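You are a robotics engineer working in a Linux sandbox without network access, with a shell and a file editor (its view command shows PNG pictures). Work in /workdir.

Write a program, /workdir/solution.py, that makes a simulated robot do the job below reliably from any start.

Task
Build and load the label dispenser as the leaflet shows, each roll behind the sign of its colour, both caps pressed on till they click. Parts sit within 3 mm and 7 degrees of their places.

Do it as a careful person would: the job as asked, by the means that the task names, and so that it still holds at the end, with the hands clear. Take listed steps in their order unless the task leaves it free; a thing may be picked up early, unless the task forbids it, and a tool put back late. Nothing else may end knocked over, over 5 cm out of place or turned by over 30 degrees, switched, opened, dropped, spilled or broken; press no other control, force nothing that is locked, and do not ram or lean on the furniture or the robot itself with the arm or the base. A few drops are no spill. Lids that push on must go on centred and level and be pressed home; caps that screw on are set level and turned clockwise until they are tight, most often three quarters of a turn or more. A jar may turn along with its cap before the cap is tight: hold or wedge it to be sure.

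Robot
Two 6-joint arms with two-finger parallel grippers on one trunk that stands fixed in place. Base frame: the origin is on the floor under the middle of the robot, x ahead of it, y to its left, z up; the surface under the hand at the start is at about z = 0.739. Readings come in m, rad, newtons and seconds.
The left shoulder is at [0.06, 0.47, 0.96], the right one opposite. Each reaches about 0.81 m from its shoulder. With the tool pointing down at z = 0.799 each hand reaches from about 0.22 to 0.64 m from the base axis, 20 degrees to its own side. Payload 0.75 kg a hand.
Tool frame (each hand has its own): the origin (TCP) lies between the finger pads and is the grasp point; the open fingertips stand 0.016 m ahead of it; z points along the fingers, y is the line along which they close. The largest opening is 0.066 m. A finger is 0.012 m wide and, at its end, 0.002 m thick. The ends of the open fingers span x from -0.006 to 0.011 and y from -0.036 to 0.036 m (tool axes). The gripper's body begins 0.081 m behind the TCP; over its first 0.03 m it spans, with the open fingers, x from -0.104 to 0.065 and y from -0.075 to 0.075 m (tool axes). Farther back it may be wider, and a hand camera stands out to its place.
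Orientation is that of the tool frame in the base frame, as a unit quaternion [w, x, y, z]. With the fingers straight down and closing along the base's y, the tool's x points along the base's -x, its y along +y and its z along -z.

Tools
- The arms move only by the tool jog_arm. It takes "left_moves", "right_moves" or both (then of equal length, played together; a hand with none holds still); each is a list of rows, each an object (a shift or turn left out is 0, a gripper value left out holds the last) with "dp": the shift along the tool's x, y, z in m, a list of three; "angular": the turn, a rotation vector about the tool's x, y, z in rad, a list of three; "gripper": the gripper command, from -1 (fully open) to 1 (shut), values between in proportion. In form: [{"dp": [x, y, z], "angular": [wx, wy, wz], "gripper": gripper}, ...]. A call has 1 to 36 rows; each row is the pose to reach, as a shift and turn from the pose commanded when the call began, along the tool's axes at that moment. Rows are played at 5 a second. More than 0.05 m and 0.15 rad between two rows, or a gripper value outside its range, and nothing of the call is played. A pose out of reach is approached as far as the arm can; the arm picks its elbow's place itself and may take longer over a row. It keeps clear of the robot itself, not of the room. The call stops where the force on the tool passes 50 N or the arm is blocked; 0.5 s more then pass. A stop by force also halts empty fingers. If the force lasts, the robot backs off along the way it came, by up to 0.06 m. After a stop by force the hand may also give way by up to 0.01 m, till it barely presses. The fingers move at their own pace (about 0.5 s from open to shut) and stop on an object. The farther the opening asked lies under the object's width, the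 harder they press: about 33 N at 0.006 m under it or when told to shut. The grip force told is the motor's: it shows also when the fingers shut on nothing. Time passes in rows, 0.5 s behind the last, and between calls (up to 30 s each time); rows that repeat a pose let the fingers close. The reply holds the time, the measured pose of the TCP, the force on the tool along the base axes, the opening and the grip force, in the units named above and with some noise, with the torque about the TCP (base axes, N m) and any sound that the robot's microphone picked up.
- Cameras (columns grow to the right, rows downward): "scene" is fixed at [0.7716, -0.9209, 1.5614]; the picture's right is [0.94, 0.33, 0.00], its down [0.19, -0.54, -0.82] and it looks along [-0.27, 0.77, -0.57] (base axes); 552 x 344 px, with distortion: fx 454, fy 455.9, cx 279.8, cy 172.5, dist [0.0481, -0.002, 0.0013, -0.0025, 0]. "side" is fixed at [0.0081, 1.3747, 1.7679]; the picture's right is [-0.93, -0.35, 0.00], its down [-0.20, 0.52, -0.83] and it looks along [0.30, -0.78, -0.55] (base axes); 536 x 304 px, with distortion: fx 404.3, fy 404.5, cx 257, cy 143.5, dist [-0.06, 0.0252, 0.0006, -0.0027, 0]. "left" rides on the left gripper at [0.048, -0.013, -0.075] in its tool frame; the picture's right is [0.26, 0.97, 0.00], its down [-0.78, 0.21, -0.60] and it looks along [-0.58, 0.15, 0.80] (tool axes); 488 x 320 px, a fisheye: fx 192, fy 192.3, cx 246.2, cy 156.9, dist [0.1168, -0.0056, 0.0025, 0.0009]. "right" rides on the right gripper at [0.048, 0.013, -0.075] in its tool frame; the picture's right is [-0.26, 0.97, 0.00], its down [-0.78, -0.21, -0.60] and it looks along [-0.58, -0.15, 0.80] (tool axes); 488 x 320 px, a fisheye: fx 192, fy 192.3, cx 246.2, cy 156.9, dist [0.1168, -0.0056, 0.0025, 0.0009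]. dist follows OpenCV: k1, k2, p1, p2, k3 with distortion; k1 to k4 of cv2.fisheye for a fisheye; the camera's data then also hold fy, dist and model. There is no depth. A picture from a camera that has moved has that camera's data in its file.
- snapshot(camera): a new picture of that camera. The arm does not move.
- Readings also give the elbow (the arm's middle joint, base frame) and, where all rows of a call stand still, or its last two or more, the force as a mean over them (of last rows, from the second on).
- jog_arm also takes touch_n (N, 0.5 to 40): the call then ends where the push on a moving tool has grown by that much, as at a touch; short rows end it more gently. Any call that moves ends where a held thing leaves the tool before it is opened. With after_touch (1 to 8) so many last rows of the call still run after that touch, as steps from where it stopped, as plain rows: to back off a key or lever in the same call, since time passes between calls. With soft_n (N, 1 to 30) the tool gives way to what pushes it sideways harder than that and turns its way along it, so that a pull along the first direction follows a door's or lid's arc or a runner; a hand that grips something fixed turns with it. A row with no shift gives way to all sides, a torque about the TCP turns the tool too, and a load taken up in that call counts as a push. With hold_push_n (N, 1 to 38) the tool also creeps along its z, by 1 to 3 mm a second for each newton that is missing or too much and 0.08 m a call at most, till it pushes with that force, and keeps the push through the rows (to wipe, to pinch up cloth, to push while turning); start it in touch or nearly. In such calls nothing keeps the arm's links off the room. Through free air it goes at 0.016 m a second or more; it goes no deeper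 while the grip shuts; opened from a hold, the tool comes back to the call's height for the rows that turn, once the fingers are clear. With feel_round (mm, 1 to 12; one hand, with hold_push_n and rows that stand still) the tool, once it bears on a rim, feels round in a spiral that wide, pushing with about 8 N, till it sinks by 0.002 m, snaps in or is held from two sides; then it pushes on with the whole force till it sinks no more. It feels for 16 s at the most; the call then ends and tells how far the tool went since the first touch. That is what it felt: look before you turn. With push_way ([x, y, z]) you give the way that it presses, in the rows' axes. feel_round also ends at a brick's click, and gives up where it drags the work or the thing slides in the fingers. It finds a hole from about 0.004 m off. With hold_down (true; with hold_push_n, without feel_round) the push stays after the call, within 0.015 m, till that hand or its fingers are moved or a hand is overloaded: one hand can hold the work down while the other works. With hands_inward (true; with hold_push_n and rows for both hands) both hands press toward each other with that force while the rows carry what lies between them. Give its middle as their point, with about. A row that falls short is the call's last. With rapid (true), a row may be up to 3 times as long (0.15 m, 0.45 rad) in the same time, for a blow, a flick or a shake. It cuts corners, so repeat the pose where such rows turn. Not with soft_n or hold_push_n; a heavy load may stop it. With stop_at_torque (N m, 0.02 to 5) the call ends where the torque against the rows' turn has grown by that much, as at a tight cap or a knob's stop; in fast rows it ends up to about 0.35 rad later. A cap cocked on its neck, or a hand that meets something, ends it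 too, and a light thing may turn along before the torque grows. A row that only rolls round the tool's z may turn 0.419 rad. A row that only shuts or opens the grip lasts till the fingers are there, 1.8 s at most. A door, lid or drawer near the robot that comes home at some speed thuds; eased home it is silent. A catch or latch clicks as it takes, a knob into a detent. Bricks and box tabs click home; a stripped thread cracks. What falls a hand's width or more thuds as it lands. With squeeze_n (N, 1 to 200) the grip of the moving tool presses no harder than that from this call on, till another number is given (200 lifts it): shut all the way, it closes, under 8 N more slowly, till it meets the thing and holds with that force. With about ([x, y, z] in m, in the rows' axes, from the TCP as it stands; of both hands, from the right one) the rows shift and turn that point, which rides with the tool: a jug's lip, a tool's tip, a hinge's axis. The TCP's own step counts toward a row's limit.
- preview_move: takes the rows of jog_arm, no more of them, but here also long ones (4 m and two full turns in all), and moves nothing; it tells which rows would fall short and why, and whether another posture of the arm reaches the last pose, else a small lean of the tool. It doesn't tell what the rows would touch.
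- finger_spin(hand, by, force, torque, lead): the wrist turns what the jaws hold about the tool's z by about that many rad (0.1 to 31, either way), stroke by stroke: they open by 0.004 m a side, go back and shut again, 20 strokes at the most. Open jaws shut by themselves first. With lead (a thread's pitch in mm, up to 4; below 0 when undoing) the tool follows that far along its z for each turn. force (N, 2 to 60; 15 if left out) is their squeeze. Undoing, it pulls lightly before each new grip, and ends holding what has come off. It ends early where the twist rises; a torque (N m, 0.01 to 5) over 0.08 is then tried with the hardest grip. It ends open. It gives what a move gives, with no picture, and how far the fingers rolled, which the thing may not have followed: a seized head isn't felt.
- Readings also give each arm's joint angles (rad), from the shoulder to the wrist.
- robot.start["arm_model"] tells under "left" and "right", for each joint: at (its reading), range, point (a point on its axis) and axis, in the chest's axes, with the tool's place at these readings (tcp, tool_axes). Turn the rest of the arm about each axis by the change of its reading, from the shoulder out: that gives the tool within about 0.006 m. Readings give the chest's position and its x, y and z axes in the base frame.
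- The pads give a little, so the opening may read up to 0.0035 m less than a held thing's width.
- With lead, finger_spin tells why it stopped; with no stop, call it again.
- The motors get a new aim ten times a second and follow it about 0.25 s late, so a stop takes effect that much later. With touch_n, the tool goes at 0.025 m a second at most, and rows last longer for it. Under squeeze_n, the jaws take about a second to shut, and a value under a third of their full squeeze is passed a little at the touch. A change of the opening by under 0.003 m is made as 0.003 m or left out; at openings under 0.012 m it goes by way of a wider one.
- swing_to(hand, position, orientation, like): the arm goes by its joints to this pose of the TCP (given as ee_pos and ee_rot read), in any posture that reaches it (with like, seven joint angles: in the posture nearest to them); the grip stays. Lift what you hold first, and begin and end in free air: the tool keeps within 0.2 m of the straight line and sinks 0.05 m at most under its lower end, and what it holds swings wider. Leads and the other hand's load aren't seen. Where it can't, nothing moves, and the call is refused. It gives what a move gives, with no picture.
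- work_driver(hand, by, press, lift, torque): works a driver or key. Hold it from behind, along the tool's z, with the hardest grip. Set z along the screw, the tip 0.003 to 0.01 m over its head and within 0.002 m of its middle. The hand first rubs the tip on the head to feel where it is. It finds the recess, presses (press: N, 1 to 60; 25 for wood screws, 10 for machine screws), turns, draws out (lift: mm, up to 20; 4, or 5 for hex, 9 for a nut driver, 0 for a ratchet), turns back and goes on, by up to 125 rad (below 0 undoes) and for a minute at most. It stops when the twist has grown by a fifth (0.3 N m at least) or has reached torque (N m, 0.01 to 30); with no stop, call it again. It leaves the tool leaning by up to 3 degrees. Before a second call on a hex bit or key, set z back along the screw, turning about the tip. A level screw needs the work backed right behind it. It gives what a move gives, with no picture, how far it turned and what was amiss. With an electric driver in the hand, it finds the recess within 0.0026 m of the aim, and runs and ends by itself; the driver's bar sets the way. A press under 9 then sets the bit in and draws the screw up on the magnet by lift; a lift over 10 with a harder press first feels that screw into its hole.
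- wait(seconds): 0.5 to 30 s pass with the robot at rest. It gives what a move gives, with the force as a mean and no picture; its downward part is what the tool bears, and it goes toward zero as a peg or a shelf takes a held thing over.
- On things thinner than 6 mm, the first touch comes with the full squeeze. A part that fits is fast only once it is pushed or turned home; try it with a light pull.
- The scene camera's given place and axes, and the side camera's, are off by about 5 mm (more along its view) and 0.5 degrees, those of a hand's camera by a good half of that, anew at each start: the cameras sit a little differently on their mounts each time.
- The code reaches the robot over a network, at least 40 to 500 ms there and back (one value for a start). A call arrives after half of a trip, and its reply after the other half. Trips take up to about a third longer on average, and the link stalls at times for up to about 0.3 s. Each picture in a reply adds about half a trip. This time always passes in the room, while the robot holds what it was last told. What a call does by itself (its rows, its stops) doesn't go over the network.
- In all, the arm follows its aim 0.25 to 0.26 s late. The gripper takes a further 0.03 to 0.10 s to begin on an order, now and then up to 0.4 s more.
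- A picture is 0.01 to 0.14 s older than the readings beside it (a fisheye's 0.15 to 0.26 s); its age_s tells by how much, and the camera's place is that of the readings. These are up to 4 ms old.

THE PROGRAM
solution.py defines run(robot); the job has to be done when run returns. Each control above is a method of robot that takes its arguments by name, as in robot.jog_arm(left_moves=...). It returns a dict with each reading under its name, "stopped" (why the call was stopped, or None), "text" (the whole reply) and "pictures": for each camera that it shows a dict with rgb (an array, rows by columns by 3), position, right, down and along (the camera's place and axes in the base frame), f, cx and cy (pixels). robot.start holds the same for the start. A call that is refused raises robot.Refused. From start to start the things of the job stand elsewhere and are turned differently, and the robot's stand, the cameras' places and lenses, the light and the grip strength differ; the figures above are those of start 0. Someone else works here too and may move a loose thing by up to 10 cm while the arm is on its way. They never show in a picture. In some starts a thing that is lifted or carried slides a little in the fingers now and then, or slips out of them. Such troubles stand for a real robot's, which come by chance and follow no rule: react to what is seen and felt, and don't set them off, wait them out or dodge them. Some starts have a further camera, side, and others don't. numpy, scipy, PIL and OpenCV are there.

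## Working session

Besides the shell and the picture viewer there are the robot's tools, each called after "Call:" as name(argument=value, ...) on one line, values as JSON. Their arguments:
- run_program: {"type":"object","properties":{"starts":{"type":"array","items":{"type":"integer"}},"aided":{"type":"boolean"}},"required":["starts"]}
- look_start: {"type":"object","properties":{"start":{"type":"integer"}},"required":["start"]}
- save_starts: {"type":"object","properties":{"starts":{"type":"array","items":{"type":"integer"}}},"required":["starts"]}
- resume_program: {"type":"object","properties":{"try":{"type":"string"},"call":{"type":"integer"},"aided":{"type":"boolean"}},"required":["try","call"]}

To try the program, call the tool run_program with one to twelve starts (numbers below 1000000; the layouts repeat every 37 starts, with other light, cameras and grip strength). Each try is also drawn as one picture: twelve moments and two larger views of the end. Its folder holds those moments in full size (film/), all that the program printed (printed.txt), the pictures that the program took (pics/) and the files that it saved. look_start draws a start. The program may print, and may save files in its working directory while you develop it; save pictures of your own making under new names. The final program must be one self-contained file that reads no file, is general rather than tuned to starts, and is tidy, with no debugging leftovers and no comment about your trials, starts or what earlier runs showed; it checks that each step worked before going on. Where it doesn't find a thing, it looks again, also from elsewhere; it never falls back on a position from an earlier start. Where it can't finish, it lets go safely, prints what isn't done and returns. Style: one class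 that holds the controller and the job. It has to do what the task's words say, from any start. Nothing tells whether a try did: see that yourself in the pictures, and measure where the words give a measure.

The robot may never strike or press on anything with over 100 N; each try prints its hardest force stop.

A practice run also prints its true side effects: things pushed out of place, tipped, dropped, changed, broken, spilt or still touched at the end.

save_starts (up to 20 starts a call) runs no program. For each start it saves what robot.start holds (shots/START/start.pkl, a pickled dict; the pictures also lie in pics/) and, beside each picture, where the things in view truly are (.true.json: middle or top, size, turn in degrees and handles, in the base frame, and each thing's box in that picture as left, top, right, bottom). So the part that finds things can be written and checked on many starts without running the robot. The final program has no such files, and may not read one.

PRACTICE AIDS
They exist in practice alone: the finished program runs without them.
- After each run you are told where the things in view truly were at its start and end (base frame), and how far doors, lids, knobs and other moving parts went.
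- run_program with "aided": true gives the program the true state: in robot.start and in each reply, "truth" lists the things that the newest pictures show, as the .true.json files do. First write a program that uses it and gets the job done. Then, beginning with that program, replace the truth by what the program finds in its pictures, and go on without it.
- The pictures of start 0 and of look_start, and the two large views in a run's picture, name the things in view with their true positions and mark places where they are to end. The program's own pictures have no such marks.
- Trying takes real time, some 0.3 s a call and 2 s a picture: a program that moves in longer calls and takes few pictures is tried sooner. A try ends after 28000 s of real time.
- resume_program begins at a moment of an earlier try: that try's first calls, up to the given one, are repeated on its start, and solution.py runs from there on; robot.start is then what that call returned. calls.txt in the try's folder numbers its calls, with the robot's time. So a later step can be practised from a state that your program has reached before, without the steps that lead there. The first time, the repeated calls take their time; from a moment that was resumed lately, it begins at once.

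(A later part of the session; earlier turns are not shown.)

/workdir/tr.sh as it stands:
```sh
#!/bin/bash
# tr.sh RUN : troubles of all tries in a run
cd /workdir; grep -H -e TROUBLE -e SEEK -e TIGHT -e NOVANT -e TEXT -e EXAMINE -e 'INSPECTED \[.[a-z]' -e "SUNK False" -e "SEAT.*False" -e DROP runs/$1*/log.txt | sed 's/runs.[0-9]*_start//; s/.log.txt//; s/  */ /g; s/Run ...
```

Call:
run_program(starts=[63,65,67,68,70,71,72,54,58,62,39,41], aided=true)

```text
start 63: the program ran to its end; ended at 1559 s after 598 calls; force stops 0; side effects: none; picture: runs/026_start63/film.png
truly, at the start (base frame, m): divider plate middle [0.56, 0.163, 0.773], turned -97.0 degrees; divider plate middle [0.555, 0.118, 0.773], turned -97.0 degrees; divider plate middle [0.549, 0.074, 0.773], turned -97.0 degrees; divider plate middle [0.544, 0.029, 0.773], turned -97.0 degrees; roller middle [0.38, 0.117, 0.761], turned -97.0 degrees; roller middle [0.436, 0.11, 0.761], turned -97.0 degrees; sticker roll middle [0.499, -0.426, 0.78], turned -97.0 degrees; lane sign middle [0.386, -0.488, 0.763], turned -97.0 degrees; sticker roll middle [0.489, -0.511, 0.78], turned -97.0 degrees; lane sign middle [0.404, -0.339, 0.763], turned -97.0 degrees; sticker roll middle [0.509, -0.342, 0.78], turned -97.0 degrees; lane sign middle [0.395, -0.414, 0.763], turned -97.0 degrees; guide bar middle [0.342, -0.14, 0.759], turned -97.0 degrees; push cap middle [0.332, -0.328, 0.754], turned 92.0 degrees; push cap middle [0.315, -0.409, 0.754], turned -97.0 degrees; dispenser base middle [0.486, -0.158, 0.77], turned -97.0 degrees
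truly, at the end (base frame, m): divider plate middle [0.52, -0.071, 0.779], turned 83.0 degrees; divider plate middle [0.513, -0.131, 0.779], turned 83.0 degrees; divider plate middle [0.506, -0.19, 0.779], turned 83.0 degrees; divider plate middle [0.499, -0.25, 0.779], turned 83.0 degrees; roller middle [0.536, -0.164, 0.796], turned -97.0 degrees; roller middle [0.483, -0.157, 0.796], turned -97.0 degrees; sticker roll middle [0.517, -0.101, 0.827], turned -97.0 degrees; lane sign middle [0.43, -0.091, 0.794], turned -97.0 degrees; sticker roll middle [0.51, -0.16, 0.826], turned -97.0 degrees; lane sign middle [0.423, -0.15, 0.794], turned -97.0 degrees; sticker roll middle [0.503, -0.22, 0.827], turned -97.0 degrees; lane sign middle [0.416, -0.21, 0.794], turned -97.0 degrees; guide bar middle [0.423, -0.15, 0.779], turned -97.0 degrees; push cap middle [0.434, -0.053, 0.794], turned -41.0 degrees; push cap middle [0.411, -0.247, 0.794], turned -82.0 degrees; dispenser base middle [0.486, -0.158, 0.77], turned -97.0 degrees
The dispenser is built and loaded.
cpu 169

start 65: the program ran to its end; ended at 1493 s after 626 calls; force stops 0; side effects: none; picture: runs/026_start65/film.png
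truly, at the start (base frame, m): divider plate middle [0.494, 0.178, 0.785], turned -96.0 degrees; divider plate middle [0.489, 0.133, 0.785], turned -96.0 degrees; divider plate middle [0.484, 0.088, 0.785], turned -96.0 degrees; divider plate middle [0.48, 0.043, 0.785], turned -96.0 degrees; roller middle [0.315, 0.129, 0.773], turned -96.0 degrees; roller middle [0.37, 0.123, 0.773], turned -96.0 degrees; sticker roll middle [0.441, -0.413, 0.792], turned -96.0 degrees; lane sign middle [0.329, -0.476, 0.775], turned -96.0 degrees; sticker roll middle [0.432, -0.497, 0.792], turned -96.0 degrees; lane sign middle [0.345, -0.327, 0.775], turned -96.0 degrees; sticker roll middle [0.45, -0.328, 0.792], turned -96.0 degrees; lane sign middle [0.337, -0.402, 0.775], turned -96.0 degrees; guide bar middle [0.28, -0.129, 0.771], turned -96.0 degrees; push cap middle [0.264, -0.328, 0.766], turned -96.0 degrees; push cap middle [0.257, -0.398, 0.766], turned -96.0 degrees; dispenser kit board middle [0.385, -0.14, 0.759], turned -96.0 degrees
truly, at the end (base frame, m): divider plate middle [0.458, -0.058, 0.791], turned -96.0 degrees; divider plate middle [0.451, -0.117, 0.791], turned 84.0 degrees; divider plate middle [0.445, -0.176, 0.791], turned 84.0 degrees; divider plate middle [0.438, -0.236, 0.791], turned 84.0 degrees; roller middle [0.475, -0.15, 0.808], turned -96.0 degrees; roller middle [0.422, -0.144, 0.808], turned -96.0 degrees; sticker roll middle [0.455, -0.088, 0.839], turned -96.0 degrees; lane sign middle [0.367, -0.079, 0.806], turned -96.0 degrees; sticker roll middle [0.448, -0.147, 0.839], turned -96.0 degrees; lane sign middle [0.361, -0.139, 0.806], turned -96.0 degrees; sticker roll middle [0.442, -0.206, 0.839], turned -96.0 degrees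; lane sign middle [0.354, -0.197, 0.806], turned -96.0 degrees; guide bar middle [0.361, -0.138, 0.791], turned -96.0 degrees; push cap middle [0.371, -0.04, 0.806], turned 159.0 degrees; push cap middle [0.351, -0.235, 0.806], turned 113.0 degrees; dispenser base middle [0.425, -0.144, 0.782], turned -96.0 degrees
The dispenser is built and loaded.
cpu 163

start 67: the program ran to its end; ended at 1376 s after 557 calls; force stops 0; side effects: none; picture: runs/026_start67/film.png
truly, at the start (base frame, m): divider plate middle [0.537, 0.37, 0.775], turned -93.0 degrees; divider plate middle [0.535, 0.325, 0.775], turned -93.0 degrees; divider plate middle [0.533, 0.28, 0.775], turned -93.0 degrees; divider plate middle [0.531, 0.235, 0.775], turned -93.0 degrees; roller middle [0.361, 0.31, 0.763], turned -93.0 degrees; roller middle [0.417, 0.308, 0.763], turned -93.0 degrees; sticker roll middle [0.519, -0.223, 0.782], turned -93.0 degrees; lane sign middle [0.41, -0.293, 0.765], turned -93.0 degrees; sticker roll middle [0.515, -0.308, 0.782], turned -93.0 degrees; lane sign middle [0.418, -0.143, 0.765], turned -93.0 degrees; sticker roll middle [0.523, -0.138, 0.782], turned -93.0 degrees; lane sign middle [0.414, -0.218, 0.765], turned -93.0 degrees; guide bar middle [0.342, 0.051, 0.761], turned -93.0 degrees; push cap middle [0.337, -0.149, 0.756], turned -93.0 degrees; push cap middle [0.334, -0.219, 0.756], turned -93.0 degrees; dispenser base middle [0.486, 0.044, 0.772], turned -93.0 degrees
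truly, at the end (base frame, m): divider plate middle [0.514, 0.133, 0.781], turned -93.0 degrees; divider plate middle [0.512, 0.073, 0.781], turned -93.0 degrees; divider plate middle [0.509, 0.013, 0.781], turned -93.0 degrees; divider plate middle [0.506, -0.047, 0.781], turned -93.0 degrees; roller middle [0.537, 0.041, 0.798], turned -93.0 degrees; roller middle [0.483, 0.045, 0.798], turned -93.0 degrees; sticker roll middle [0.513, 0.103, 0.829], turned -93.0 degrees; lane sign middle [0.426, 0.108, 0.796], turned -93.0 degrees; sticker roll middle [0.51, 0.044, 0.829], turned -93.0 degrees; lane sign middle [0.423, 0.049, 0.796], turned -93.0 degrees; sticker roll middle [0.507, -0.017, 0.829], turned -93.0 degrees; lane sign middle [0.42, -0.012, 0.796], turned -93.0 degrees; guide bar middle [0.423, 0.048, 0.781], turned -93.0 degrees; push cap middle [0.427, 0.145, 0.797], turned -103.0 degrees; push cap middle [0.418, -0.051, 0.797], turned -47.0 degrees
The dispenser is built and loaded.
cpu 135

start 68: the program ran to its end; ended at 1415 s after 564 calls; force stops 0; side effects: none; picture: runs/026_start68/film.png
truly, at the start (base frame, m): divider plate middle [0.513, 0.321, 0.782], turned -91.0 degrees; divider plate middle [0.512, 0.276, 0.782], turned -91.0 degrees; divider plate middle [0.511, 0.231, 0.782], turned -91.0 degrees; divider plate middle [0.511, 0.186, 0.782], turned -91.0 degrees; roller middle [0.339, 0.257, 0.771], turned -91.0 degrees; roller middle [0.395, 0.256, 0.771], turned -91.0 degrees; sticker roll middle [0.512, -0.272, 0.789], turned -91.0 degrees; lane sign middle [0.405, -0.345, 0.772], turned -91.0 degrees; sticker roll middle [0.51, -0.357, 0.789], turned -91.0 degrees; lane sign middle [0.408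, -0.195, 0.772], turned -91.0 degrees; sticker roll middle [0.513, -0.187, 0.789], turned -91.0 degrees; lane sign middle [0.407, -0.27, 0.772], turned -91.0 degrees; guide bar middle [0.327, -0.003, 0.769], turned -91.0 degrees; push cap middle [0.328, -0.203, 0.764], turned -91.0 degrees; push cap middle [0.327, -0.273, 0.764], turned -91.0 degrees; dispenser kit board middle [0.432, -0.005, 0.757], turned -91.0 degrees
truly, at the end (base frame, m): divider plate middle [0.498, 0.083, 0.788], turned -91.0 degrees; divider plate middle [0.497, 0.023, 0.788], turned -91.0 degrees; divider plate middle [0.496, -0.037, 0.788], turned -91.0 degrees; divider plate middle [0.495, -0.096, 0.788], turned 89.0 degrees; roller middle [0.523, -0.007, 0.806], turned -91.0 degrees; roller middle [0.47, -0.006, 0.806], turned -91.0 degrees; sticker roll middle [0.498, 0.054, 0.836], turned -91.0 degrees; lane sign middle [0.409, 0.055, 0.803], turned -91.0 degrees; sticker roll middle [0.497, -0.006, 0.836], turned -91.0 degrees; lane sign middle [0.407, -0.005, 0.803], turned -91.0 degrees; sticker roll middle [0.495, -0.066, 0.836], turned -91.0 degrees; lane sign middle [0.406, -0.065, 0.803], turned -91.0 degrees; guide bar middle [0.407, -0.005, 0.789], turned -91.0 degrees; push cap middle [0.41, 0.093, 0.804], turned 71.0 degrees; push cap middle [0.406, -0.103, 0.804], turned -84.0 degrees
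The dispenser is built and loaded.
cpu 161

start 70: the program ran to its end; ended at 1297 s after 571 calls; force stops 0; side effects: none; picture: runs/026_start70/film.png
truly, at the start (base frame, m): divider plate middle [0.583, 0.32, 0.778], turned -96.0 degrees; divider plate middle [0.578, 0.276, 0.778], turned -96.0 degrees; divider plate middle [0.574, 0.231, 0.778], turned -96.0 degrees; divider plate middle [0.569, 0.186, 0.778], turned -96.0 degrees; roller middle [0.404, 0.27, 0.767], turned -96.0 degrees; roller middle [0.46, 0.265, 0.767], turned -96.0 degrees; sticker roll middle [0.534, -0.27, 0.785], turned -96.0 degrees; lane sign middle [0.422, -0.334, 0.768], turned -96.0 degrees; sticker roll middle [0.525, -0.355, 0.785], turned -96.0 degrees; lane sign middle [0.437, -0.185, 0.768], turned -96.0 degrees; sticker roll middle [0.542, -0.186, 0.785], turned -96.0 degrees; lane sign middle [0.429, -0.26, 0.768], turned -96.0 degrees; guide bar middle [0.371, 0.012, 0.765], turned -96.0 degrees; push cap middle [0.356, -0.187, 0.76], turned -96.0 degrees; push cap middle [0.349, -0.257, 0.76], turned -96.0 degrees; dispenser base middle [0.515, -0.002, 0.775], turned -96.0 degrees
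truly, at the end (base frame, m): divider plate middle [0.548, 0.085, 0.784], turned -96.0 degrees; divider plate middle [0.542, 0.025, 0.784], turned -96.0 degrees; divider plate middle [0.536, -0.034, 0.784], turned -95.0 degrees; divider plate middle [0.531, -0.094, 0.784], turned 84.0 degrees; roller middle [0.566, -0.008, 0.802], turned -95.0 degrees; roller middle [0.513, -0.002, 0.802], turned -95.0 degrees; sticker roll middle [0.545, 0.055, 0.832], turned -95.0 degrees; lane sign middle [0.458, 0.064, 0.799], turned -96.0 degrees; sticker roll middle [0.539, -0.003, 0.832], turned -95.0 degrees; lane sign middle [0.452, 0.004, 0.799], turned -96.0 degrees; sticker roll middle [0.533, -0.065, 0.832], turned -95.0 degrees; lane sign middle [0.446, -0.054, 0.799], turned -96.0 degrees; guide bar middle [0.452, 0.005, 0.785], turned -96.0 degrees; push cap middle [0.461, 0.102, 0.8], turned 69.0 degrees; push cap middle [0.442, -0.093, 0.8], turned -111.0 degrees
The dispenser is built and loaded.
cpu 145

start 71: the program ran to its end; ended at 1314 s after 585 calls; force stops 0; side effects: none; picture: runs/026_start71/film.png
truly, at the start (base frame, m): divider plate middle [0.522, 0.255, 0.786], turned -90.0 degrees; divider plate middle [0.523, 0.21, 0.786], turned -90.0 degrees; divider plate middle [0.523, 0.165, 0.786], turned -90.0 degrees; divider plate middle [0.523, 0.12, 0.786], turned -90.0 degrees; roller middle [0.35, 0.186, 0.774], turned -90.0 degrees; roller middle [0.406, 0.186, 0.774], turned -90.0 degrees; sticker roll middle [0.537, -0.338, 0.793], turned -90.0 degrees; lane sign middle [0.432, -0.413, 0.776], turned -90.0 degrees; sticker roll middle [0.537, -0.423, 0.793], turned -90.0 degrees; lane sign middle [0.431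, -0.263, 0.776], turned -90.0 degrees; sticker roll middle [0.536, -0.253, 0.793], turned -90.0 degrees; lane sign middle [0.432, -0.338, 0.776], turned -90.0 degrees; guide bar middle [0.345, -0.074, 0.772], turned -90.0 degrees; push cap middle [0.351, -0.274, 0.767], turned -90.0 degrees; push cap middle [0.352, -0.344, 0.767], turned -90.0 degrees; dispenser base middle [0.49, -0.073, 0.783], turned -90.0 degrees
truly, at the end (base frame, m): divider plate middle [0.513, 0.017, 0.792], turned -90.0 degrees; divider plate middle [0.514, -0.043, 0.792], turned -90.0 degrees; divider plate middle [0.514, -0.103, 0.792], turned 90.0 degrees; divider plate middle [0.514, -0.163, 0.792], turned 90.0 degrees; roller middle [0.541, -0.073, 0.809], turned -90.0 degrees; roller middle [0.487, -0.073, 0.809], turned -90.0 degrees; sticker roll middle [0.513, -0.013, 0.84], turned -90.0 degrees; lane sign middle [0.425, -0.013, 0.807], turned -90.0 degrees; sticker roll middle [0.514, -0.073, 0.84], turned -90.0 degrees; lane sign middle [0.426, -0.074, 0.807], turned -90.0 degrees; sticker roll middle [0.514, -0.133, 0.84], turned -90.0 degrees; lane sign middle [0.427, -0.133, 0.807], turned -89.0 degrees; guide bar middle [0.426, -0.073, 0.792], turned -90.0 degrees; push cap middle [0.425, 0.025, 0.807], turned 76.0 degrees; push cap middle [0.427, -0.171, 0.807], turned -31.0 degrees
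The dispenser is built and loaded.
cpu 155

start 72: the program ran to its end; ended at 1478 s after 605 calls; force stops 0; side effects: none; picture: runs/026_start72/film.png
truly, at the start (base frame, m): divider plate middle [0.495, 0.323, 0.784], turned -85.0 degrees; divider plate middle [0.499, 0.278, 0.784], turned -85.0 degrees; divider plate middle [0.503, 0.234, 0.784], turned -85.0 degrees; divider plate middle [0.507, 0.189, 0.784], turned -85.0 degrees; roller middle [0.329, 0.24, 0.772], turned -85.0 degrees; roller middle [0.384, 0.245, 0.772], turned -85.0 degrees; sticker roll middle [0.559, -0.266, 0.791], turned -85.0 degrees; lane sign middle [0.461, -0.35, 0.774], turned -85.0 degrees; sticker roll middle [0.567, -0.351, 0.791], turned -85.0 degrees; lane sign middle [0.448, -0.201, 0.774], turned -85.0 degrees; sticker roll middle [0.551, -0.181, 0.791], turned -85.0 degrees; lane sign middle [0.454, -0.276, 0.774], turned -85.0 degrees; guide bar middle [0.345, -0.02, 0.77], turned -85.0 degrees; push cap middle [0.369, -0.218, 0.765], turned -85.0 degrees; push cap middle [0.375, -0.288, 0.765], turned -85.0 degrees; dispenser base middle [0.49, -0.006, 0.781], turned -85.0 degrees
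truly, at the end (base frame, m): divider plate middle [0.505, 0.086, 0.79], turned -85.0 degrees; divider plate middle [0.511, 0.026, 0.79], turned -85.0 degrees; divider plate middle [0.516, -0.034, 0.79], turned 95.0 degrees; divider plate middle [0.522, -0.094, 0.79], turned 95.0 degrees; roller middle [0.54, -0.002, 0.807], turned -85.0 degrees; roller middle [0.487, -0.006, 0.807], turned -85.0 degrees; sticker roll middle [0.508, 0.056, 0.838], turned -85.0 degrees; lane sign middle [0.42, 0.047, 0.805], turned -85.0 degrees; sticker roll middle [0.514, -0.004, 0.838], turned -85.0 degrees; lane sign middle [0.426, -0.012, 0.805], turned -85.0 degrees; sticker roll middle [0.519, -0.064, 0.838], turned -85.0 degrees; lane sign middle [0.431, -0.073, 0.805], turned -85.0 degrees; guide bar middle [0.426, -0.013, 0.79], turned -85.0 degrees; push cap middle [0.417, 0.086, 0.806], turned 113.0 degrees; push cap middle [0.435, -0.11, 0.806], turned -84.0 degrees; red t-shirt middle [0.674, 0.521, 0.781], its own corners (two of the hem, then the upper outer ends) [[0.606, 0.522, 0.75], [0.667, 0.521, 0.75], [0.716, 0.435, 0.751], [0.611, 0.578, 0.749]], the middle of its top edge [0.777, 0.507, 0.75], 19% lying open
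The dispenser is built and loaded.
cpu 165

start 54: the program ran to its end; ended at 1489 s after 564 calls; force stops 0; side effects: none; picture: runs/026_start54/film.png
truly, at the start (base frame, m): divider plate middle [0.469, 0.293, 0.784], turned -86.0 degrees; divider plate middle [0.472, 0.248, 0.784], turned -86.0 degrees; divider plate middle [0.476, 0.204, 0.784], turned -86.0 degrees; divider plate middle [0.479, 0.159, 0.784], turned -86.0 degrees; roller middle [0.301, 0.213, 0.772], turned -86.0 degrees; roller middle [0.357, 0.217, 0.772], turned -86.0 degrees; sticker roll middle [0.522, -0.297, 0.791], turned -86.0 degrees; lane sign middle [0.423, -0.379, 0.774], turned -86.0 degrees; sticker roll middle [0.529, -0.382, 0.791], turned -86.0 degrees; lane sign middle [0.412, -0.23, 0.774], turned -86.0 degrees; sticker roll middle [0.516, -0.212, 0.791], turned -86.0 degrees; lane sign middle [0.418, -0.305, 0.774], turned -86.0 degrees; guide bar middle [0.313, -0.047, 0.77], turned -86.0 degrees; push cap middle [0.348, -0.225, 0.765], turned 79.0 degrees; push cap middle [0.338, -0.315, 0.765], turned -86.0 degrees; dispenser base middle [0.458, -0.036, 0.781], turned -86.0 degrees
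truly, at the end (base frame, m): divider plate middle [0.475, 0.055, 0.79], turned -86.0 degrees; divider plate middle [0.479, -0.004, 0.79], turned -86.0 degrees; divider plate middle [0.484, -0.064, 0.79], turned 94.0 degrees; divider plate middle [0.488, -0.124, 0.79], turned 94.0 degrees; roller middle [0.508, -0.033, 0.807], turned -86.0 degrees; roller middle [0.455, -0.036, 0.807], turned -86.0 degrees; sticker roll middle [0.477, 0.025, 0.838], turned -86.0 degrees; lane sign middle [0.391, 0.02, 0.805], turned -86.0 degrees; sticker roll middle [0.482, -0.035, 0.838], turned -86.0 degrees; lane sign middle [0.395, -0.039, 0.805], turned -86.0 degrees; sticker roll middle [0.486, -0.095, 0.838], turned -86.0 degrees; lane sign middle [0.399, -0.099, 0.805], turned -86.0 degrees; guide bar middle [0.395, -0.04, 0.79], turned -86.0 degrees; push cap middle [0.387, 0.057, 0.806], turned 39.0 degrees; push cap middle [0.401, -0.138, 0.806], turned -39.0 degrees; red t-shirt middle [0.651, 0.488, 0.781], its own corners (two of the hem, then the upper outer ends) [[0.584, 0.49, 0.75], [0.645, 0.488, 0.75], [0.692, 0.401, 0.752], [0.59, 0.546, 0.749]], the middle of its top edge [0.755, 0.472, 0.75], 19% lying open
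The dispenser is built and loaded.
cpu 154

start 58: the program ran to its end; ended at 1338 s after 564 calls; force stops 0; side effects: none; picture: runs/026_start58/film.png
truly, at the start (base frame, m): divider plate middle [0.492, 0.351, 0.789], turned -92.0 degrees; divider plate middle [0.491, 0.307, 0.789], turned -92.0 degrees; divider plate middle [0.49, 0.262, 0.789], turned -92.0 degrees; divider plate middle [0.488, 0.217, 0.789], turned -92.0 degrees; roller middle [0.317, 0.289, 0.777], turned -92.0 degrees; roller middle [0.373, 0.287, 0.777], turned -92.0 degrees; sticker roll middle [0.485, -0.241, 0.796], turned -92.0 degrees; lane sign middle [0.378, -0.313, 0.779], turned -92.0 degrees; sticker roll middle [0.483, -0.326, 0.796], turned -92.0 degrees; lane sign middle [0.382, -0.163, 0.779], turned -92.0 degrees; sticker roll middle [0.488, -0.156, 0.796], turned -92.0 degrees; lane sign middle [0.38, -0.238, 0.779], turned -92.0 degrees; guide bar middle [0.303, 0.029, 0.775], turned -92.0 degrees; push cap middle [0.302, -0.171, 0.77], turned -92.0 degrees; push cap middle [0.3, -0.241, 0.77], turned -92.0 degrees; dispenser base middle [0.448, 0.025, 0.786], turned -92.0 degrees
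truly, at the end (base frame, m): divider plate middle [0.474, 0.114, 0.795], turned -92.0 degrees; divider plate middle [0.473, 0.055, 0.795], turned -92.0 degrees; divider plate middle [0.471, -0.006, 0.795], turned -92.0 degrees; divider plate middle [0.469, -0.065, 0.795], turned -92.0 degrees; roller middle [0.498, 0.023, 0.812], turned -91.0 degrees; roller middle [0.445, 0.026, 0.812], turned -91.0 degrees; sticker roll middle [0.473, 0.085, 0.843], turned -91.0 degrees; lane sign middle [0.386, 0.087, 0.81], turned -92.0 degrees; sticker roll middle [0.472, 0.025, 0.843], turned -91.0 degrees; lane sign middle [0.383, 0.027, 0.81], turned -92.0 degrees; sticker roll middle [0.47, -0.035, 0.843], turned -91.0 degrees; lane sign middle [0.381, -0.033, 0.81], turned -92.0 degrees; guide bar middle [0.384, 0.027, 0.795], turned -92.0 degrees; push cap middle [0.387, 0.125, 0.81], turned -167.0 degrees; push cap middle [0.381, -0.071, 0.81], turned 88.0 degrees
The dispenser is built and loaded.
cpu 135

start 62: the program ran to its end; ended at 1279 s after 588 calls; force stops 0; side effects: none; picture: runs/026_start62/film.png
truly, at the start (base frame, m): divider plate middle [0.469, 0.329, 0.776], turned -88.0 degrees; divider plate middle [0.47, 0.284, 0.776], turned -88.0 degrees; divider plate middle [0.472, 0.239, 0.776], turned -88.0 degrees; divider plate middle [0.473, 0.194, 0.776], turned -88.0 degrees; roller middle [0.298, 0.256, 0.764], turned -88.0 degrees; roller middle [0.354, 0.258, 0.764], turned -88.0 degrees; sticker roll middle [0.498, -0.263, 0.783], turned -88.0 degrees; lane sign middle [0.395, -0.341, 0.766], turned -88.0 degrees; sticker roll middle [0.501, -0.348, 0.783], turned -88.0 degrees; lane sign middle [0.391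, -0.191, 0.766], turned -88.0 degrees; sticker roll middle [0.495, -0.178, 0.783], turned -88.0 degrees; lane sign middle [0.393, -0.266, 0.766], turned -88.0 degrees; guide bar middle [0.299, -0.004, 0.762], turned -88.0 degrees; push cap middle [0.311, -0.204, 0.757], turned -88.0 degrees; push cap middle [0.313, -0.274, 0.757], turned -88.0 degrees; dispenser base middle [0.444, 0.001, 0.773], turned -88.0 degrees
truly, at the end (base frame, m): divider plate middle [0.465, 0.091, 0.782], turned -88.0 degrees; divider plate middle [0.467, 0.032, 0.782], turned -88.0 degrees; divider plate middle [0.469, -0.028, 0.782], turned -88.0 degrees; divider plate middle [0.471, -0.088, 0.782], turned 92.0 degrees; roller middle [0.495, 0.003, 0.799], turned -88.0 degrees; roller middle [0.441, 0.001, 0.799], turned -88.0 degrees; sticker roll middle [0.466, 0.062, 0.83], turned -88.0 degrees; lane sign middle [0.38, 0.058, 0.797], turned -88.0 degrees; sticker roll middle [0.468, 0.002, 0.83], turned -88.0 degrees; lane sign middle [0.382, -0.001, 0.797], turned -88.0 degrees; sticker roll middle [0.47, -0.059, 0.83], turned -88.0 degrees; lane sign middle [0.384, -0.062, 0.797], turned -88.0 degrees; guide bar middle [0.381, -0.001, 0.782], turned -88.0 degrees; push cap middle [0.377, 0.097, 0.798], turned 47.0 degrees; push cap middle [0.384, -0.099, 0.798], turned 92.0 degrees; red t-shirt middle [0.659, 0.516, 0.773], its own corners (two of the hem, then the upper outer ends) [[0.591, 0.521, 0.742], [0.653, 0.516, 0.742], [0.696, 0.427, 0.744], [0.6, 0.576, 0.741]], the middle of its top edge [0.762, 0.496, 0.742], 19% lying open
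The dispenser is built and loaded.
cpu 154

start 39: the program ran to its end; ended at 1562 s after 647 calls; force stops 0; side effects: none; picture: runs/026_start39/film.png
truly, at the start (base frame, m): divider plate middle [0.549, 0.319, 0.772], turned -86.0 degrees; divider plate middle [0.552, 0.274, 0.772], turned -86.0 degrees; divider plate middle [0.555, 0.229, 0.772], turned -86.0 degrees; divider plate middle [0.558, 0.184, 0.772], turned -86.0 degrees; roller middle [0.381, 0.241, 0.761], turned -86.0 degrees; roller middle [0.437, 0.245, 0.761], turned -86.0 degrees; sticker roll middle [0.596, -0.272, 0.779], turned -86.0 degrees; lane sign middle [0.495, -0.353, 0.762], turned -86.0 degrees; sticker roll middle [0.601, -0.356, 0.779], turned -86.0 degrees; lane sign middle [0.486, -0.203, 0.762], turned -86.0 degrees; sticker roll middle [0.59, -0.187, 0.779], turned -86.0 degrees; lane sign middle [0.491, -0.278, 0.762], turned -86.0 degrees; guide bar middle [0.39, -0.019, 0.759], turned -86.0 degrees; push cap middle [0.392, -0.202, 0.754], turned 68.0 degrees; push cap middle [0.398, -0.281, 0.754], turned 99.0 degrees; dispenser kit board middle [0.495, -0.012, 0.747], turned -86.0 degrees
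truly, at the end (base frame, m): divider plate middle [0.553, 0.081, 0.778], turned -86.0 degrees; divider plate middle [0.557, 0.021, 0.778], turned -87.0 degrees; divider plate middle [0.56, -0.038, 0.778], turned 93.0 degrees; divider plate middle [0.564, -0.098, 0.778], turned 93.0 degrees; roller middle [0.585, -0.005, 0.796], turned -87.0 degrees; roller middle [0.532, -0.01, 0.796], turned -87.0 degrees; sticker roll middle [0.555, 0.051, 0.826], turned -87.0 degrees; lane sign middle [0.468, 0.046, 0.793], turned -87.0 degrees; sticker roll middle [0.559, -0.009, 0.826], turned -87.0 degrees; lane sign middle [0.472, -0.013, 0.793], turned -86.0 degrees; sticker roll middle [0.562, -0.069, 0.826], turned -87.0 degrees; lane sign middle [0.475, -0.073, 0.793], turned -87.0 degrees; guide bar middle [0.471, -0.014, 0.779], turned -86.0 degrees; push cap middle [0.465, 0.084, 0.794], turned 109.0 degrees; push cap middle [0.477, -0.112, 0.794], turned -174.0 degrees
The dispenser is built and loaded.
cpu 183

start 41: the program ran to its end; ended at 1673 s after 671 calls; force stops 0; side effects: none; picture: runs/026_start41/film.png
truly, at the start (base frame, m): divider plate middle [0.596, 0.218, 0.772], turned -93.0 degrees; divider plate middle [0.593, 0.173, 0.772], turned -93.0 degrees; divider plate middle [0.591, 0.128, 0.772], turned -93.0 degrees; divider plate middle [0.588, 0.083, 0.772], turned -93.0 degrees; roller middle [0.419, 0.161, 0.761], turned -93.0 degrees; roller middle [0.475, 0.158, 0.761], turned -93.0 degrees; sticker roll middle [0.571, -0.374, 0.779], turned -93.0 degrees; lane sign middle [0.461, -0.443, 0.762], turned -93.0 degrees; sticker roll middle [0.566, -0.459, 0.779], turned -93.0 degrees; lane sign middle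 [0.47, -0.293, 0.762], turned -93.0 degrees; sticker roll middle [0.576, -0.289, 0.779], turned -93.0 degrees; lane sign middle [0.466, -0.368, 0.762], turned -93.0 degrees; guide bar middle [0.397, -0.098, 0.759], turned -93.0 degrees; push cap middle [0.39, -0.298, 0.754], turned -93.0 degrees; push cap middle [0.378, -0.357, 0.754], turned 11.0 degrees; dispenser base middle [0.541, -0.107, 0.769], turned -93.0 degrees
truly, at the end (base frame, m): divider plate middle [0.571, -0.018, 0.778], turned 87.0 degrees; divider plate middle [0.567, -0.078, 0.778], turned 87.0 degrees; divider plate middle [0.564, -0.138, 0.778], turned 87.0 degrees; divider plate middle [0.56, -0.198, 0.778], turned 87.0 degrees; roller middle [0.592, -0.11, 0.796], turned -93.0 degrees; roller middle [0.539, -0.106, 0.796], turned -93.0 degrees; sticker roll middle [0.569, -0.048, 0.826], turned -93.0 degrees; lane sign middle [0.482, -0.042, 0.793], turned -94.0 degrees; sticker roll middle [0.566, -0.108, 0.826], turned -93.0 degrees; lane sign middle [0.478, -0.102, 0.793], turned -94.0 degrees; sticker roll middle [0.562, -0.168, 0.826], turned -93.0 degrees; lane sign middle [0.474, -0.163, 0.793], turned -94.0 degrees; guide bar middle [0.478, -0.103, 0.779], turned -94.0 degrees; push cap middle [0.483, -0.005, 0.794], turned -170.0 degrees; push cap middle [0.472, -0.201, 0.794], turned 179.0 degrees
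The dispenser is built and loaded.
cpu 201
```

```bash
cd /workdir; ./tr.sh 026; E=1.7 python3 err.py 026 | grep -v '^$'; grep -c "heard: snap" runs/026*/log.txt | sed 's/.*://' | tr '\n' ' '
```

```text
39:219 SEAT far roller False 55 0.89 [-0.1 -3.4 -0.0 | 0 0 -0] 55 0.89 [-0.4 -3.2 -0.4 | -0 -0 2]
39:229 EXAMINE
39:233 SEEK far roller held False [73, 74] [17.7, 16.8, 16.7] mid [-19.3 -39.4 147. ] -3 12 7]
39:327 TROUBLE ('the left cap is not where it was') 
39:332 SEEK left cap loose True [106, 107] [8.0, 8.0, 7.9] mid [ -51.3 -249.9 8.8] -0 -0 576]
39:380 TROUBLE ('the right cap is not where it was') 
39:384 SEEK right cap loose True [121, 122] [7.2, 7.2, 6.9] mid [-113. -261.8 9.1] 0 -0 26]
41:292 SEEK near roller held False [89, 90] [7.3, 7.3, 6.6] mid [38.6 0.7 89.9] 8 -1038 3]
41:313 SEAT near roller False 64 0.88 [-0.2 2.1 -0.0 | 0 -0 0] 64 0.87 [-0.5 2.1 -0.5 | -1 -0 3]
41:427 TROUBLE ('the right cap is not where it was') 
41:431 SEEK right cap loose True [132, 133] [7.5, 7.5, 7.3] mid [-108. -259. 9.3] -0 0 -317]
41:583 SEEK red sign held False [182, 183] [5.0, 4.9, 4.7] mid [-24.2 59.9 81.3] 55 6 1]
54:288 TROUBLE ('the left cap is not where it was') 
54:292 SEEK left cap loose True [93, 94] [6.2, 6.1, 6.1] mid [ -84.2 -181.1 9.4] -0 -0 -77]
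58:556 SEAT divider 2 False 44 0.43 [-0.0 0.0 0.0 | 5 0 -0] 44 0.47 [-0.5 0.4 0.1 | 11 7 -1]
58:556 SEAT divider 4 False 26 0.42 [0.0 -0.0 0.0 | 9 0 0] 26 0.48 [-0.0 -0.5 -0.2 | -7 5 2]
62:130 SEEK divider 3 held False [40, 41] [6.6, 6.2, 6.0] mid [64.5 30.6 33. ] -5 -3 6]
62:385 SEEK yellow roll held False [115, 116] [15.0, 15.0, 15.0] mid [ 60.5 -1.5 115. ] -8 -167 5]
62:416 TIGHT left -9 [-41.6 62.4 187.6]
63:51 SEEK divider 1 held False [14, 15] [9.8, 9.7, 9.7] mid [ 61.8 -88.9 70.1] -85 45 -3136]
63:232 TIGHT right -12 [ 90.3 -6.7 101.9]
63:255 TIGHT right -13 [-56.6 253.3 70.6]
63:325 TROUBLE ('the left cap is not where it was') 
63:330 SEEK left cap loose True [101, 102] [7.9, 7.7, 7.7] mid [ -93.1 -187.2 10. ] 0 -0 -28]
63:444 TIGHT right -14 [ 81. -265. 120.9]
65:213 TIGHT right -12 [ 90. -6.9 101.2]
65:235 TIGHT right -14 [-42. 253.3 72.5]
65:322 SUNK False [-0.4 -0.0 8.7 | -2 -1 -0]
65:332 SUNK False [-0.4 -0.0 8.6 | -2 1 0]
65:343 SUNK False [-0.5 -0.0 8.6 | 5 1 -0]
65:354 SUNK False [0.1 -0.1 8.5 | -3 1 0]
65:365 SUNK False [-1.5 -0.4 8.5 | 3 0 0]
65:471 TIGHT right -11 [ 81. -265. 120.9]
65:514 SEEK green roll held False [165, 166] [4.1, 4.1, 4.1] mid [ 62.7 -61.5 121.4] -4 7 -5]
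67:63 SEEK divider 2 held False [21, 22] [4.8, 4.8, 4.8] mid [ 62.3 -28.3 71.5] 6 -2 5]
67:66 SEEK divider 2 held False [23, 24] [3.8, 3.6, 3.2] mid [ 62.3 -26.9 49.8] 8 7 6]
67:348 SEEK yellow roll held False [115, 116] [16.3, 16.3, 16.3] mid [ 63.8 -1.5 123. ] 3 2801 4]
67:404 SEEK red roll held False [130, 131] [1.8, 1.3, 0.8] mid [ 63.9 60.1 121.4] 1 -2789 -12]
67:526 SEEK green sign held False [174, 175] [6.4, 6.3, 6.4] mid [-25.8 -58.2 82. ] 14 -5 -11]
67:548 SEAT divider 4 False 22 0.37 [0.0 -0.0 0.0 | 11 0 0] 22 0.36 [0.0 -0.2 3.6 | -3 13 1]
68:311 TROUBLE ('the right cap is not where it was') 
68:315 SEEK right cap loose True [101, 102] [8.2, 8.0, 7.9] mid [ -69.6 -363.9 9.6] -0 -0 391]
71:386 SEEK yellow roll held False [119, 120] [12.3, 12.0, 12.3] mid [ 64. 0.1 109.2] -6 3 -5]
72:295 TROUBLE ('the left cap is not where it was') 
72:301 SEEK left cap loose True [93, 94] [6.6, 6.5, 6.4] mid [-124.3 -131.6 10. ] 0 -0 161]
026_start39 base [ 0.6 -0.  -0.1] believed-true [-0.5 -0.   0.1]
  far roller [0.2 1.9 0.4][-0.6 -0.6 -0.3]
026_start41 base [ 0.5 -0.  -0.1] believed-true [-0.6  0.   0. ]
026_start54 base [-0.1 -0.   0.1] believed-true [-0.2  0.  -0. ]
  yellow sign [0.9 1.6 0. ][-0.3 -0.7 -0. ]
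026_start58 base [ 0.3 -0.3  0.1] believed-true [-0.5  0.4 -0.1]
026_start62 base [0.5 0.3 0.1] believed-true [-0.6 -0.3 -0. ]
  near roller [-2.   0.1 -0.6][ 1.  -0.4  0.6]
026_start63 base [-0.1 -0.2  0.1] believed-true [-0.   0.2 -0.1]
026_start65 base [0.4 0.4 0.1] believed-true [-0.5 -0.5  0. ]
  yellow sign [-0.2 -1.8  0. ][-0.1  0.8  0. ]
026_start67 base [-0.6 -0.2  0.1] believed-true [ 0.4  0.5 -0. ]
  yellow sign [0.8 2.  0. ][ 0.2 -0.6 -0. ]
026_start68 base [ 0.2 -0.1 -0.1] believed-true [-0.4  0.1  0.1]
026_start70 base [-0.3 -0.  -0.1] believed-true [ 0.2 -0.1  0.1]
026_start71 base [ 0.3 -0.3  0.1] believed-true [-0.4  0.1 -0.1]
026_start72 base [0.2 0.2 0.1] believed-true [-0.6 -0.5 -0. ]
2 2 2 2 2 2 2 2 2 2 2 2 
```

```bash
cd /workdir && cat lg.sh; ./lg.sh 026_start65 300 400 look sight | cut -c1-260
```

```text
#!/bin/bash
# lg.sh RUN from to [grep -v args]
awk -v a=$2 -v b=$3 '$1>=a && $1<=b' /workdir/runs/$1/log.txt | grep -v -e "${4:-XXXX}" -e "${5:-XXXX}" | cut -c1-${W:-230}
303     settle [-0.2 -0.2 -0.4 | 4 2 -0]
306     settle [0.4 1.6 0.4 | 3 -0 -1] [-0.2 0.9 0.0 | 3 -0 -1]
309   TOOK left cap w 17.7 slip [0.2 0.4 -0.5 | 2 -1 -0]
309 plan left cap 0.1s cost 1.6 right at [ 0.2  0.4 12.5] dir [0.3 0.1] cam 75
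311   vantage left [-81.  227.  104.6] 1.9s
317     settle [-0.8 0.3 1.0 | -2 4 -1]
320   LOWER 8:(-0.5 0.1 8.4 F5) 4:(0.3 1.1 8.5 F10) P2_8:(-0.6 0.2 8.7 F5)  -2 -1 -1]
322   SUNK False [-0.4 -0.0 8.7 | -2 -1 -0]
327     settle [-0.5 -0.5 0.1 | -2 1 4]
330   LOWER 7:(-0.5 -0.2 8.4 F7) 4:(0.2 0.6 8.5 F12) P2_8:(-0.4 -0.2 8.5 F4)  -2 1 1]
332   SUNK False [-0.4 -0.0 8.6 | -2 1 0]
338     settle [-0.8 -0.5 -0.4 | -1 1 2] [-0.4 -0.2 -0.6 | -3 -0 -2]
341   LOWER 8:(-0.1 0.3 8.5 F5) 4:(0.2 0.5 8.4 F11) P2_8:(-0.4 -0.0 8.5 F4)  6 0 -1]
343   SUNK False [-0.5 -0.0 8.6 | 5 1 -0]
349     settle [0.7 1.3 0.7 | 2 -4 -0] [-0.5 -0.4 -0.0 | 2 2 -1]
352   LOWER 8:(-0.4 -0.3 8.3 F4) 4:(0.0 0.3 8.3 F9) P2_8:(-0.3 -0.5 8.3 F5)  -2 1 5]
354   SUNK False [0.1 -0.1 8.5 | -3 1 0]
360     settle [0.7 0.8 2.2 | 2 1 2] [0.1 0.1 0.0 | -1 1 -1]
363   LOWER 7:(-0.0 0.1 8.7 F5) 4:(0.2 0.9 8.7 F9) P2_8:(-0.8 -0.1 8.5 F5)  4 1 2]
365   SUNK False [-1.5 -0.4 8.5 | 3 0 0]
372     settle [-1.0 -0.0 0.1 | -3 3 -2] [-0.2 -1.1 -2.2 | -3 3 -1] [0.8 -0.1 1.4 | -1 -2 0]
376   LOWER 7:(0.5 -0.1 8.2 F3) 4:(0.8 0.1 5.8 F3) 0:(1.2 -0.2 1.5 F4) -0:(1.0 -0.2 0.7 F2)  -3 2 0]
378   SUNK True [1.9 -1.1 0.8 | -2 -1 0]
381   RELEASE left cap -1.1 -1.1 -1.1 -0.7
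383   SEAT left cap True 69 0.90 [0.8 -1.6 0.5 | 0 0 -0] 69 0.88 [0.9 -1.5 0.5 | 13 6 -0]
389     settle [0.6 -0.4 4.8 | 6 -2 -0] [0.6 0.3 -0.6 | -2 2 1]
394 TEXT heard: snap
395   PRESS r0:[ 0.7  1.2 17.9]F9 r16:[ 0.4  1.1 18. ]F22 r20:[ 0.3  0.6 17. ]F25
395 plan right cap 3.3s cost 3.2 right at [ 0.  0. 13.] dir [0. 0.] cam 75
```

```bash
cd /workdir && ./lg.sh 026_start65 309 384 settle LOWER | cut -c1-170 | head -40; python3 err.py 026_start65 "left cap" 309 400;  python3 err.py 026_start65 "base" 309 400 | tail -2; grep -h -A3 "SUNK True" runs/026*/log.txt | grep "SEAT.*cap" | cut -c1-70
```

```text
309   look 98 r 592 0.9 [-0.0 0.5 -0.1 | 1 -1 0] base [-0.2 -0.1 0.0 | 0 -0 1] w 17.7
309     sight left cap True 22 0.91 [-0.1 -0.0 -0.3 | -0 0 -0] 22 0.91 [-0.0 -0.0 -0.5 | -1 0 0] at [-99.6 -200.5 56.0 | -1 -4 -10]
309   TOOK left cap w 17.7 slip [0.2 0.4 -0.5 | 2 -1 -0]
309 plan left cap 0.1s cost 1.6 right at [ 0.2  0.4 12.5] dir [0.3 0.1] cam 75
311   vantage left [-81.  227.  104.6] 1.9s
312   look 99 l 1008 0.88 [0.1 -0.0 0.4 | -4 2 2] base [-0.2 0.1 0.0 | 0 -0 1] w 66.0
313   look 100 r 904 0.67 [-0.3 -0.6 0.2 | -2 3 1] base [-0.4 0.5 0.0 | 0 -0 1] w 17.7
313     sight left cap True 41 0.85 [-0.1 0.0 0.5 | 0 0 -0] 41 0.86 [-0.2 -0.0 0.6 | 1 0 -0] at [-25.5 97.3 75.5 | -1 2 -1826]
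315   look 101 l 985 0.88 [-0.0 -0.0 0.0 | -0 -0 -0] base [-0.3 0.5 0.0 | 0 -0 0] w 66.0
316   look 102 r 922 0.75 [-0.0 0.4 0.3 | 3 3 1] base [-1.0 1.1 0.0 | 0 -0 2] w 17.7
316     sight left cap True 38 0.89 [0.1 0.0 -0.2 | 0 0 0] 38 0.89 [0.1 0.1 -0.3 | 0 0 0] at [-24.7 98.0 57.6 | -6 0 -1831]
321   look 103 l 958 0.9 [0.1 0.0 0.1 | -0 -0 0] base [-0.7 1.0 0.0 | 0 -0 1] w 66.0
322   look 104 r 862 0.82 [-0.0 -0.1 0.2 | 0 -0 -1] base [-1.3 1.4 0.0 | 0 -0 2] w 17.7
322     sight left cap True 40 0.91 [0.1 -0.0 -0.2 | 0 0 -0] 40 0.91 [0.1 -0.0 -0.3 | 0 0 -0] at [-25.9 99.2 48.7 | -0 -3 -1831]
322   SUNK False [-0.4 -0.0 8.7 | -2 -1 -0]
325   look 105 l 995 0.87 [-0.1 -0.0 0.0 | -0 0 -0] base [-1.0 1.2 0.0 | 0 -0 1] w 66.0
326   look 106 r 854 0.81 [-0.0 -0.2 -0.4 | -1 -0 -1] base [-1.4 1.5 0.0 | 0 -0 2] w 17.7
326     sight left cap True 39 0.73 [-0.1 -0.0 0.3 | 0 0 -0] 39 0.75 [-0.2 -0.0 0.4 | 1 0 -0] at [-26.2 102.1 61.0 | 10 9 -1829]
331   look 107 l 951 0.9 [0.1 0.0 0.0 | -0 -0 0] base [-1.0 1.3 0.0 | 0 -0 2] w 66.0
332   look 108 r 863 0.82 [0.1 0.1 0.1 | 0 1 -0] base [-1.4 1.5 0.0 | 0 -0 2] w 17.7
332     sight left cap True 40 0.92 [0.1 -0.0 -0.2 | 0 0 -0] 40 0.92 [0.1 -0.0 -0.3 | 1 0 -0] at [-26.1 99.3 48.6 | -3 -1 -1829]
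332   SUNK False [-0.4 -0.0 8.6 | -2 1 0]
335   look 109 l 984 0.88 [-0.1 0.0 -0.0 | -0 0 -0] base [-1.1 1.3 0.0 | 0 -0 1] w 66.0
336   look 110 r 883 0.8 [0.0 0.0 -0.2 | 1 -0 1] base [-1.5 1.5 0.0 | 0 -0 2] w 17.7
336     sight left cap True 38 0.76 [-0.0 0.0 0.1 | -0 0 0] 38 0.74 [-0.0 0.1 0.1 | 0 0 0] at [-26.1 99.2 59.3 | -3 -0 -1828]
342   look 111 l 946 0.9 [0.0 0.0 -0.0 | -0 0 0] base [-1.1 1.3 0.0 | 0 -0 2] w 66.0
343   look 112 r 855 0.82 [0.1 -0.0 0.1 | 1 -0 0] base [-1.5 1.6 0.0 | 0 -0 2] w 17.7
343     sight left cap True 40 0.92 [0.0 -0.0 -0.1 | 0 0 -0] 40 0.92 [0.0 -0.0 -0.2 | 1 0 -0] at [-26.2 99.4 48.6 | 3 5 -1832]
343   SUNK False [-0.5 -0.0 8.6 | 5 1 -0]
346   look 113 l 987 0.88 [-0.0 -0.0 0.0 | -0 -0 -0] base [-1.1 1.4 0.0 | 0 -0 1] w 66.0
347   look 114 r 887 0.8 [-0.0 0.1 0.2 | -1 0 -1] base [-1.5 1.6 0.0 | 0 -0 2] w 17.7
347     sight left cap True 39 0.74 [-0.0 0.0 0.1 | -0 0 0] 39 0.74 [-0.0 0.1 0.2 | 0 0 0] at [-25.6 98.9 59.6 | -0 -1 -1831]
353   look 115 l 947 0.9 [0.1 0.0 0.0 | 0 -0 0] base [-1.2 1.4 0.0 | 0 -0 2] w 66.0
354   look 116 r 859 0.82 [-0.1 -0.0 -0.1 | 0 -1 -0] base [-1.5 1.6 0.0 | 0 -0 2] w 17.7
354     sight left cap True 40 0.93 [-0.0 -0.0 -0.0 | 0 0 -0] 40 0.93 [-0.0 -0.0 -0.0 | 0 0 -0] at [-25.6 99.3 48.5 | -3 -2 -1825]
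354   SUNK False [0.1 -0.1 8.5 | -3 1 0]
357   look 117 l 987 0.89 [-0.1 -0.1 0.1 | -0 0 -0] base [-1.2 1.4 0.0 | 0 0 2] w 66.0
358   look 118 r 887 0.8 [0.2 -0.2 -0.2 | -0 1 0] base [-1.5 1.6 0.1 | 0 0 2] w 17.7
358     sight left cap True 38 0.74 [-0.1 0.0 0.2 | 0 0 0] 38 0.74 [-0.1 0.0 0.3 | 1 0 0] at [-25.4 99.0 59.4 | -1 -4 -1827]
364   look 119 l 941 0.91 [0.1 -0.1 -0.1 | 0 -0 0] base [-1.1 1.4 0.1 | 0 0 1] w 66.0
309 [-100.2 -200.5   64.6] [ 0.9 -0.4 -0. ]
312 [-26.1  97.   84.6] [0.8 0.9 0.6]
313 [-26.1  97.   84.6] [0.8 0.9 0.6]
315 [-25.2  98.1  66.6] [ 0.4 -0.3  0.2]
316 [-25.2  98.1  66.6] [ 0.4 -0.3  0.2]
321 [-26.3  99.   57.6] [0.5 0.3 0.1]
322 [-26.3  99.   57.6] [0.5 0.3 0.1]
325 [-26.6 101.9  70.6] [ 0.4  0.3 -0.6]
326 [-26.6 101.9  70.6] [ 0.4  0.3 -0.6]
331 [-26.3  99.   57.6] [ 0.3  0.2 -0.1]
332 [-26.3  99.   57.6] [ 0.3  0.2 -0.1]
335 [-26.3  99.   68.6] [ 0.2  0.2 -0.4]
336 [-26.3  99.   68.6] [ 0.2  0.2 -0.4]
342 [-26.3  99.   57.6] [0.2 0.4 0. ]
343 [-26.4 100.   57.6] [ 0.3 -0.6  0. ]
346 [-26.3  99.   68.6] [ 0.6 -0.2  0.4]
347 [-26.3  99.   68.6] [ 0.6 -0.2  0.4]
353 [-26.3  99.   57.6] [ 0.7  0.5 -0.2]
354 [-26.3  99.   57.6] [ 0.7  0.5 -0.2]
357 [-26.3  99.   68.6] [ 1.1  0.1 -0.2]
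358 [-26.3  99.   68.6] [ 1.1  0.1 -0.2]
364 [-27.3  98.9  57.6] [-0.2  0.2 -0. ]
365 [-27.3  98.9  57.6] [-0.2  0.2 -0. ]
368 [-27.3  98.9  69.6] [ 0.8  0.3 -0.2]
369 [-27.3  98.9  69.6] [ 0.8  0.3 -0.2]
377 [-24.2  98.2  50.6] [ 0.6  0.4 -0.8]
378 [-24.2  98.2  50.6] [ 0.6  0.4 -0.8]
382 [-24.2  98.2  50.6] [ 0.5  0.1 -0.8]
383 [-24.2  98.2  50.6] [ 0.5  0.1 -0.8]
387 [-24.2  98.2  50.6] [ 0.4 -0.3 -1. ]
397 [-24.2  98.2  48.6] [0.3 0.3 1.3]
397 [40.4  0.4 24.6] [-0.8  0.4  0. ]
```

```bash
cd /workdir && S=2.6 C=1 python3 show.py 026_start65 102 && cp v/a.png v/b.png && R=1 S=2.6 C=1 python3 show.py 026_start65 102
```

```text
(no output)
```

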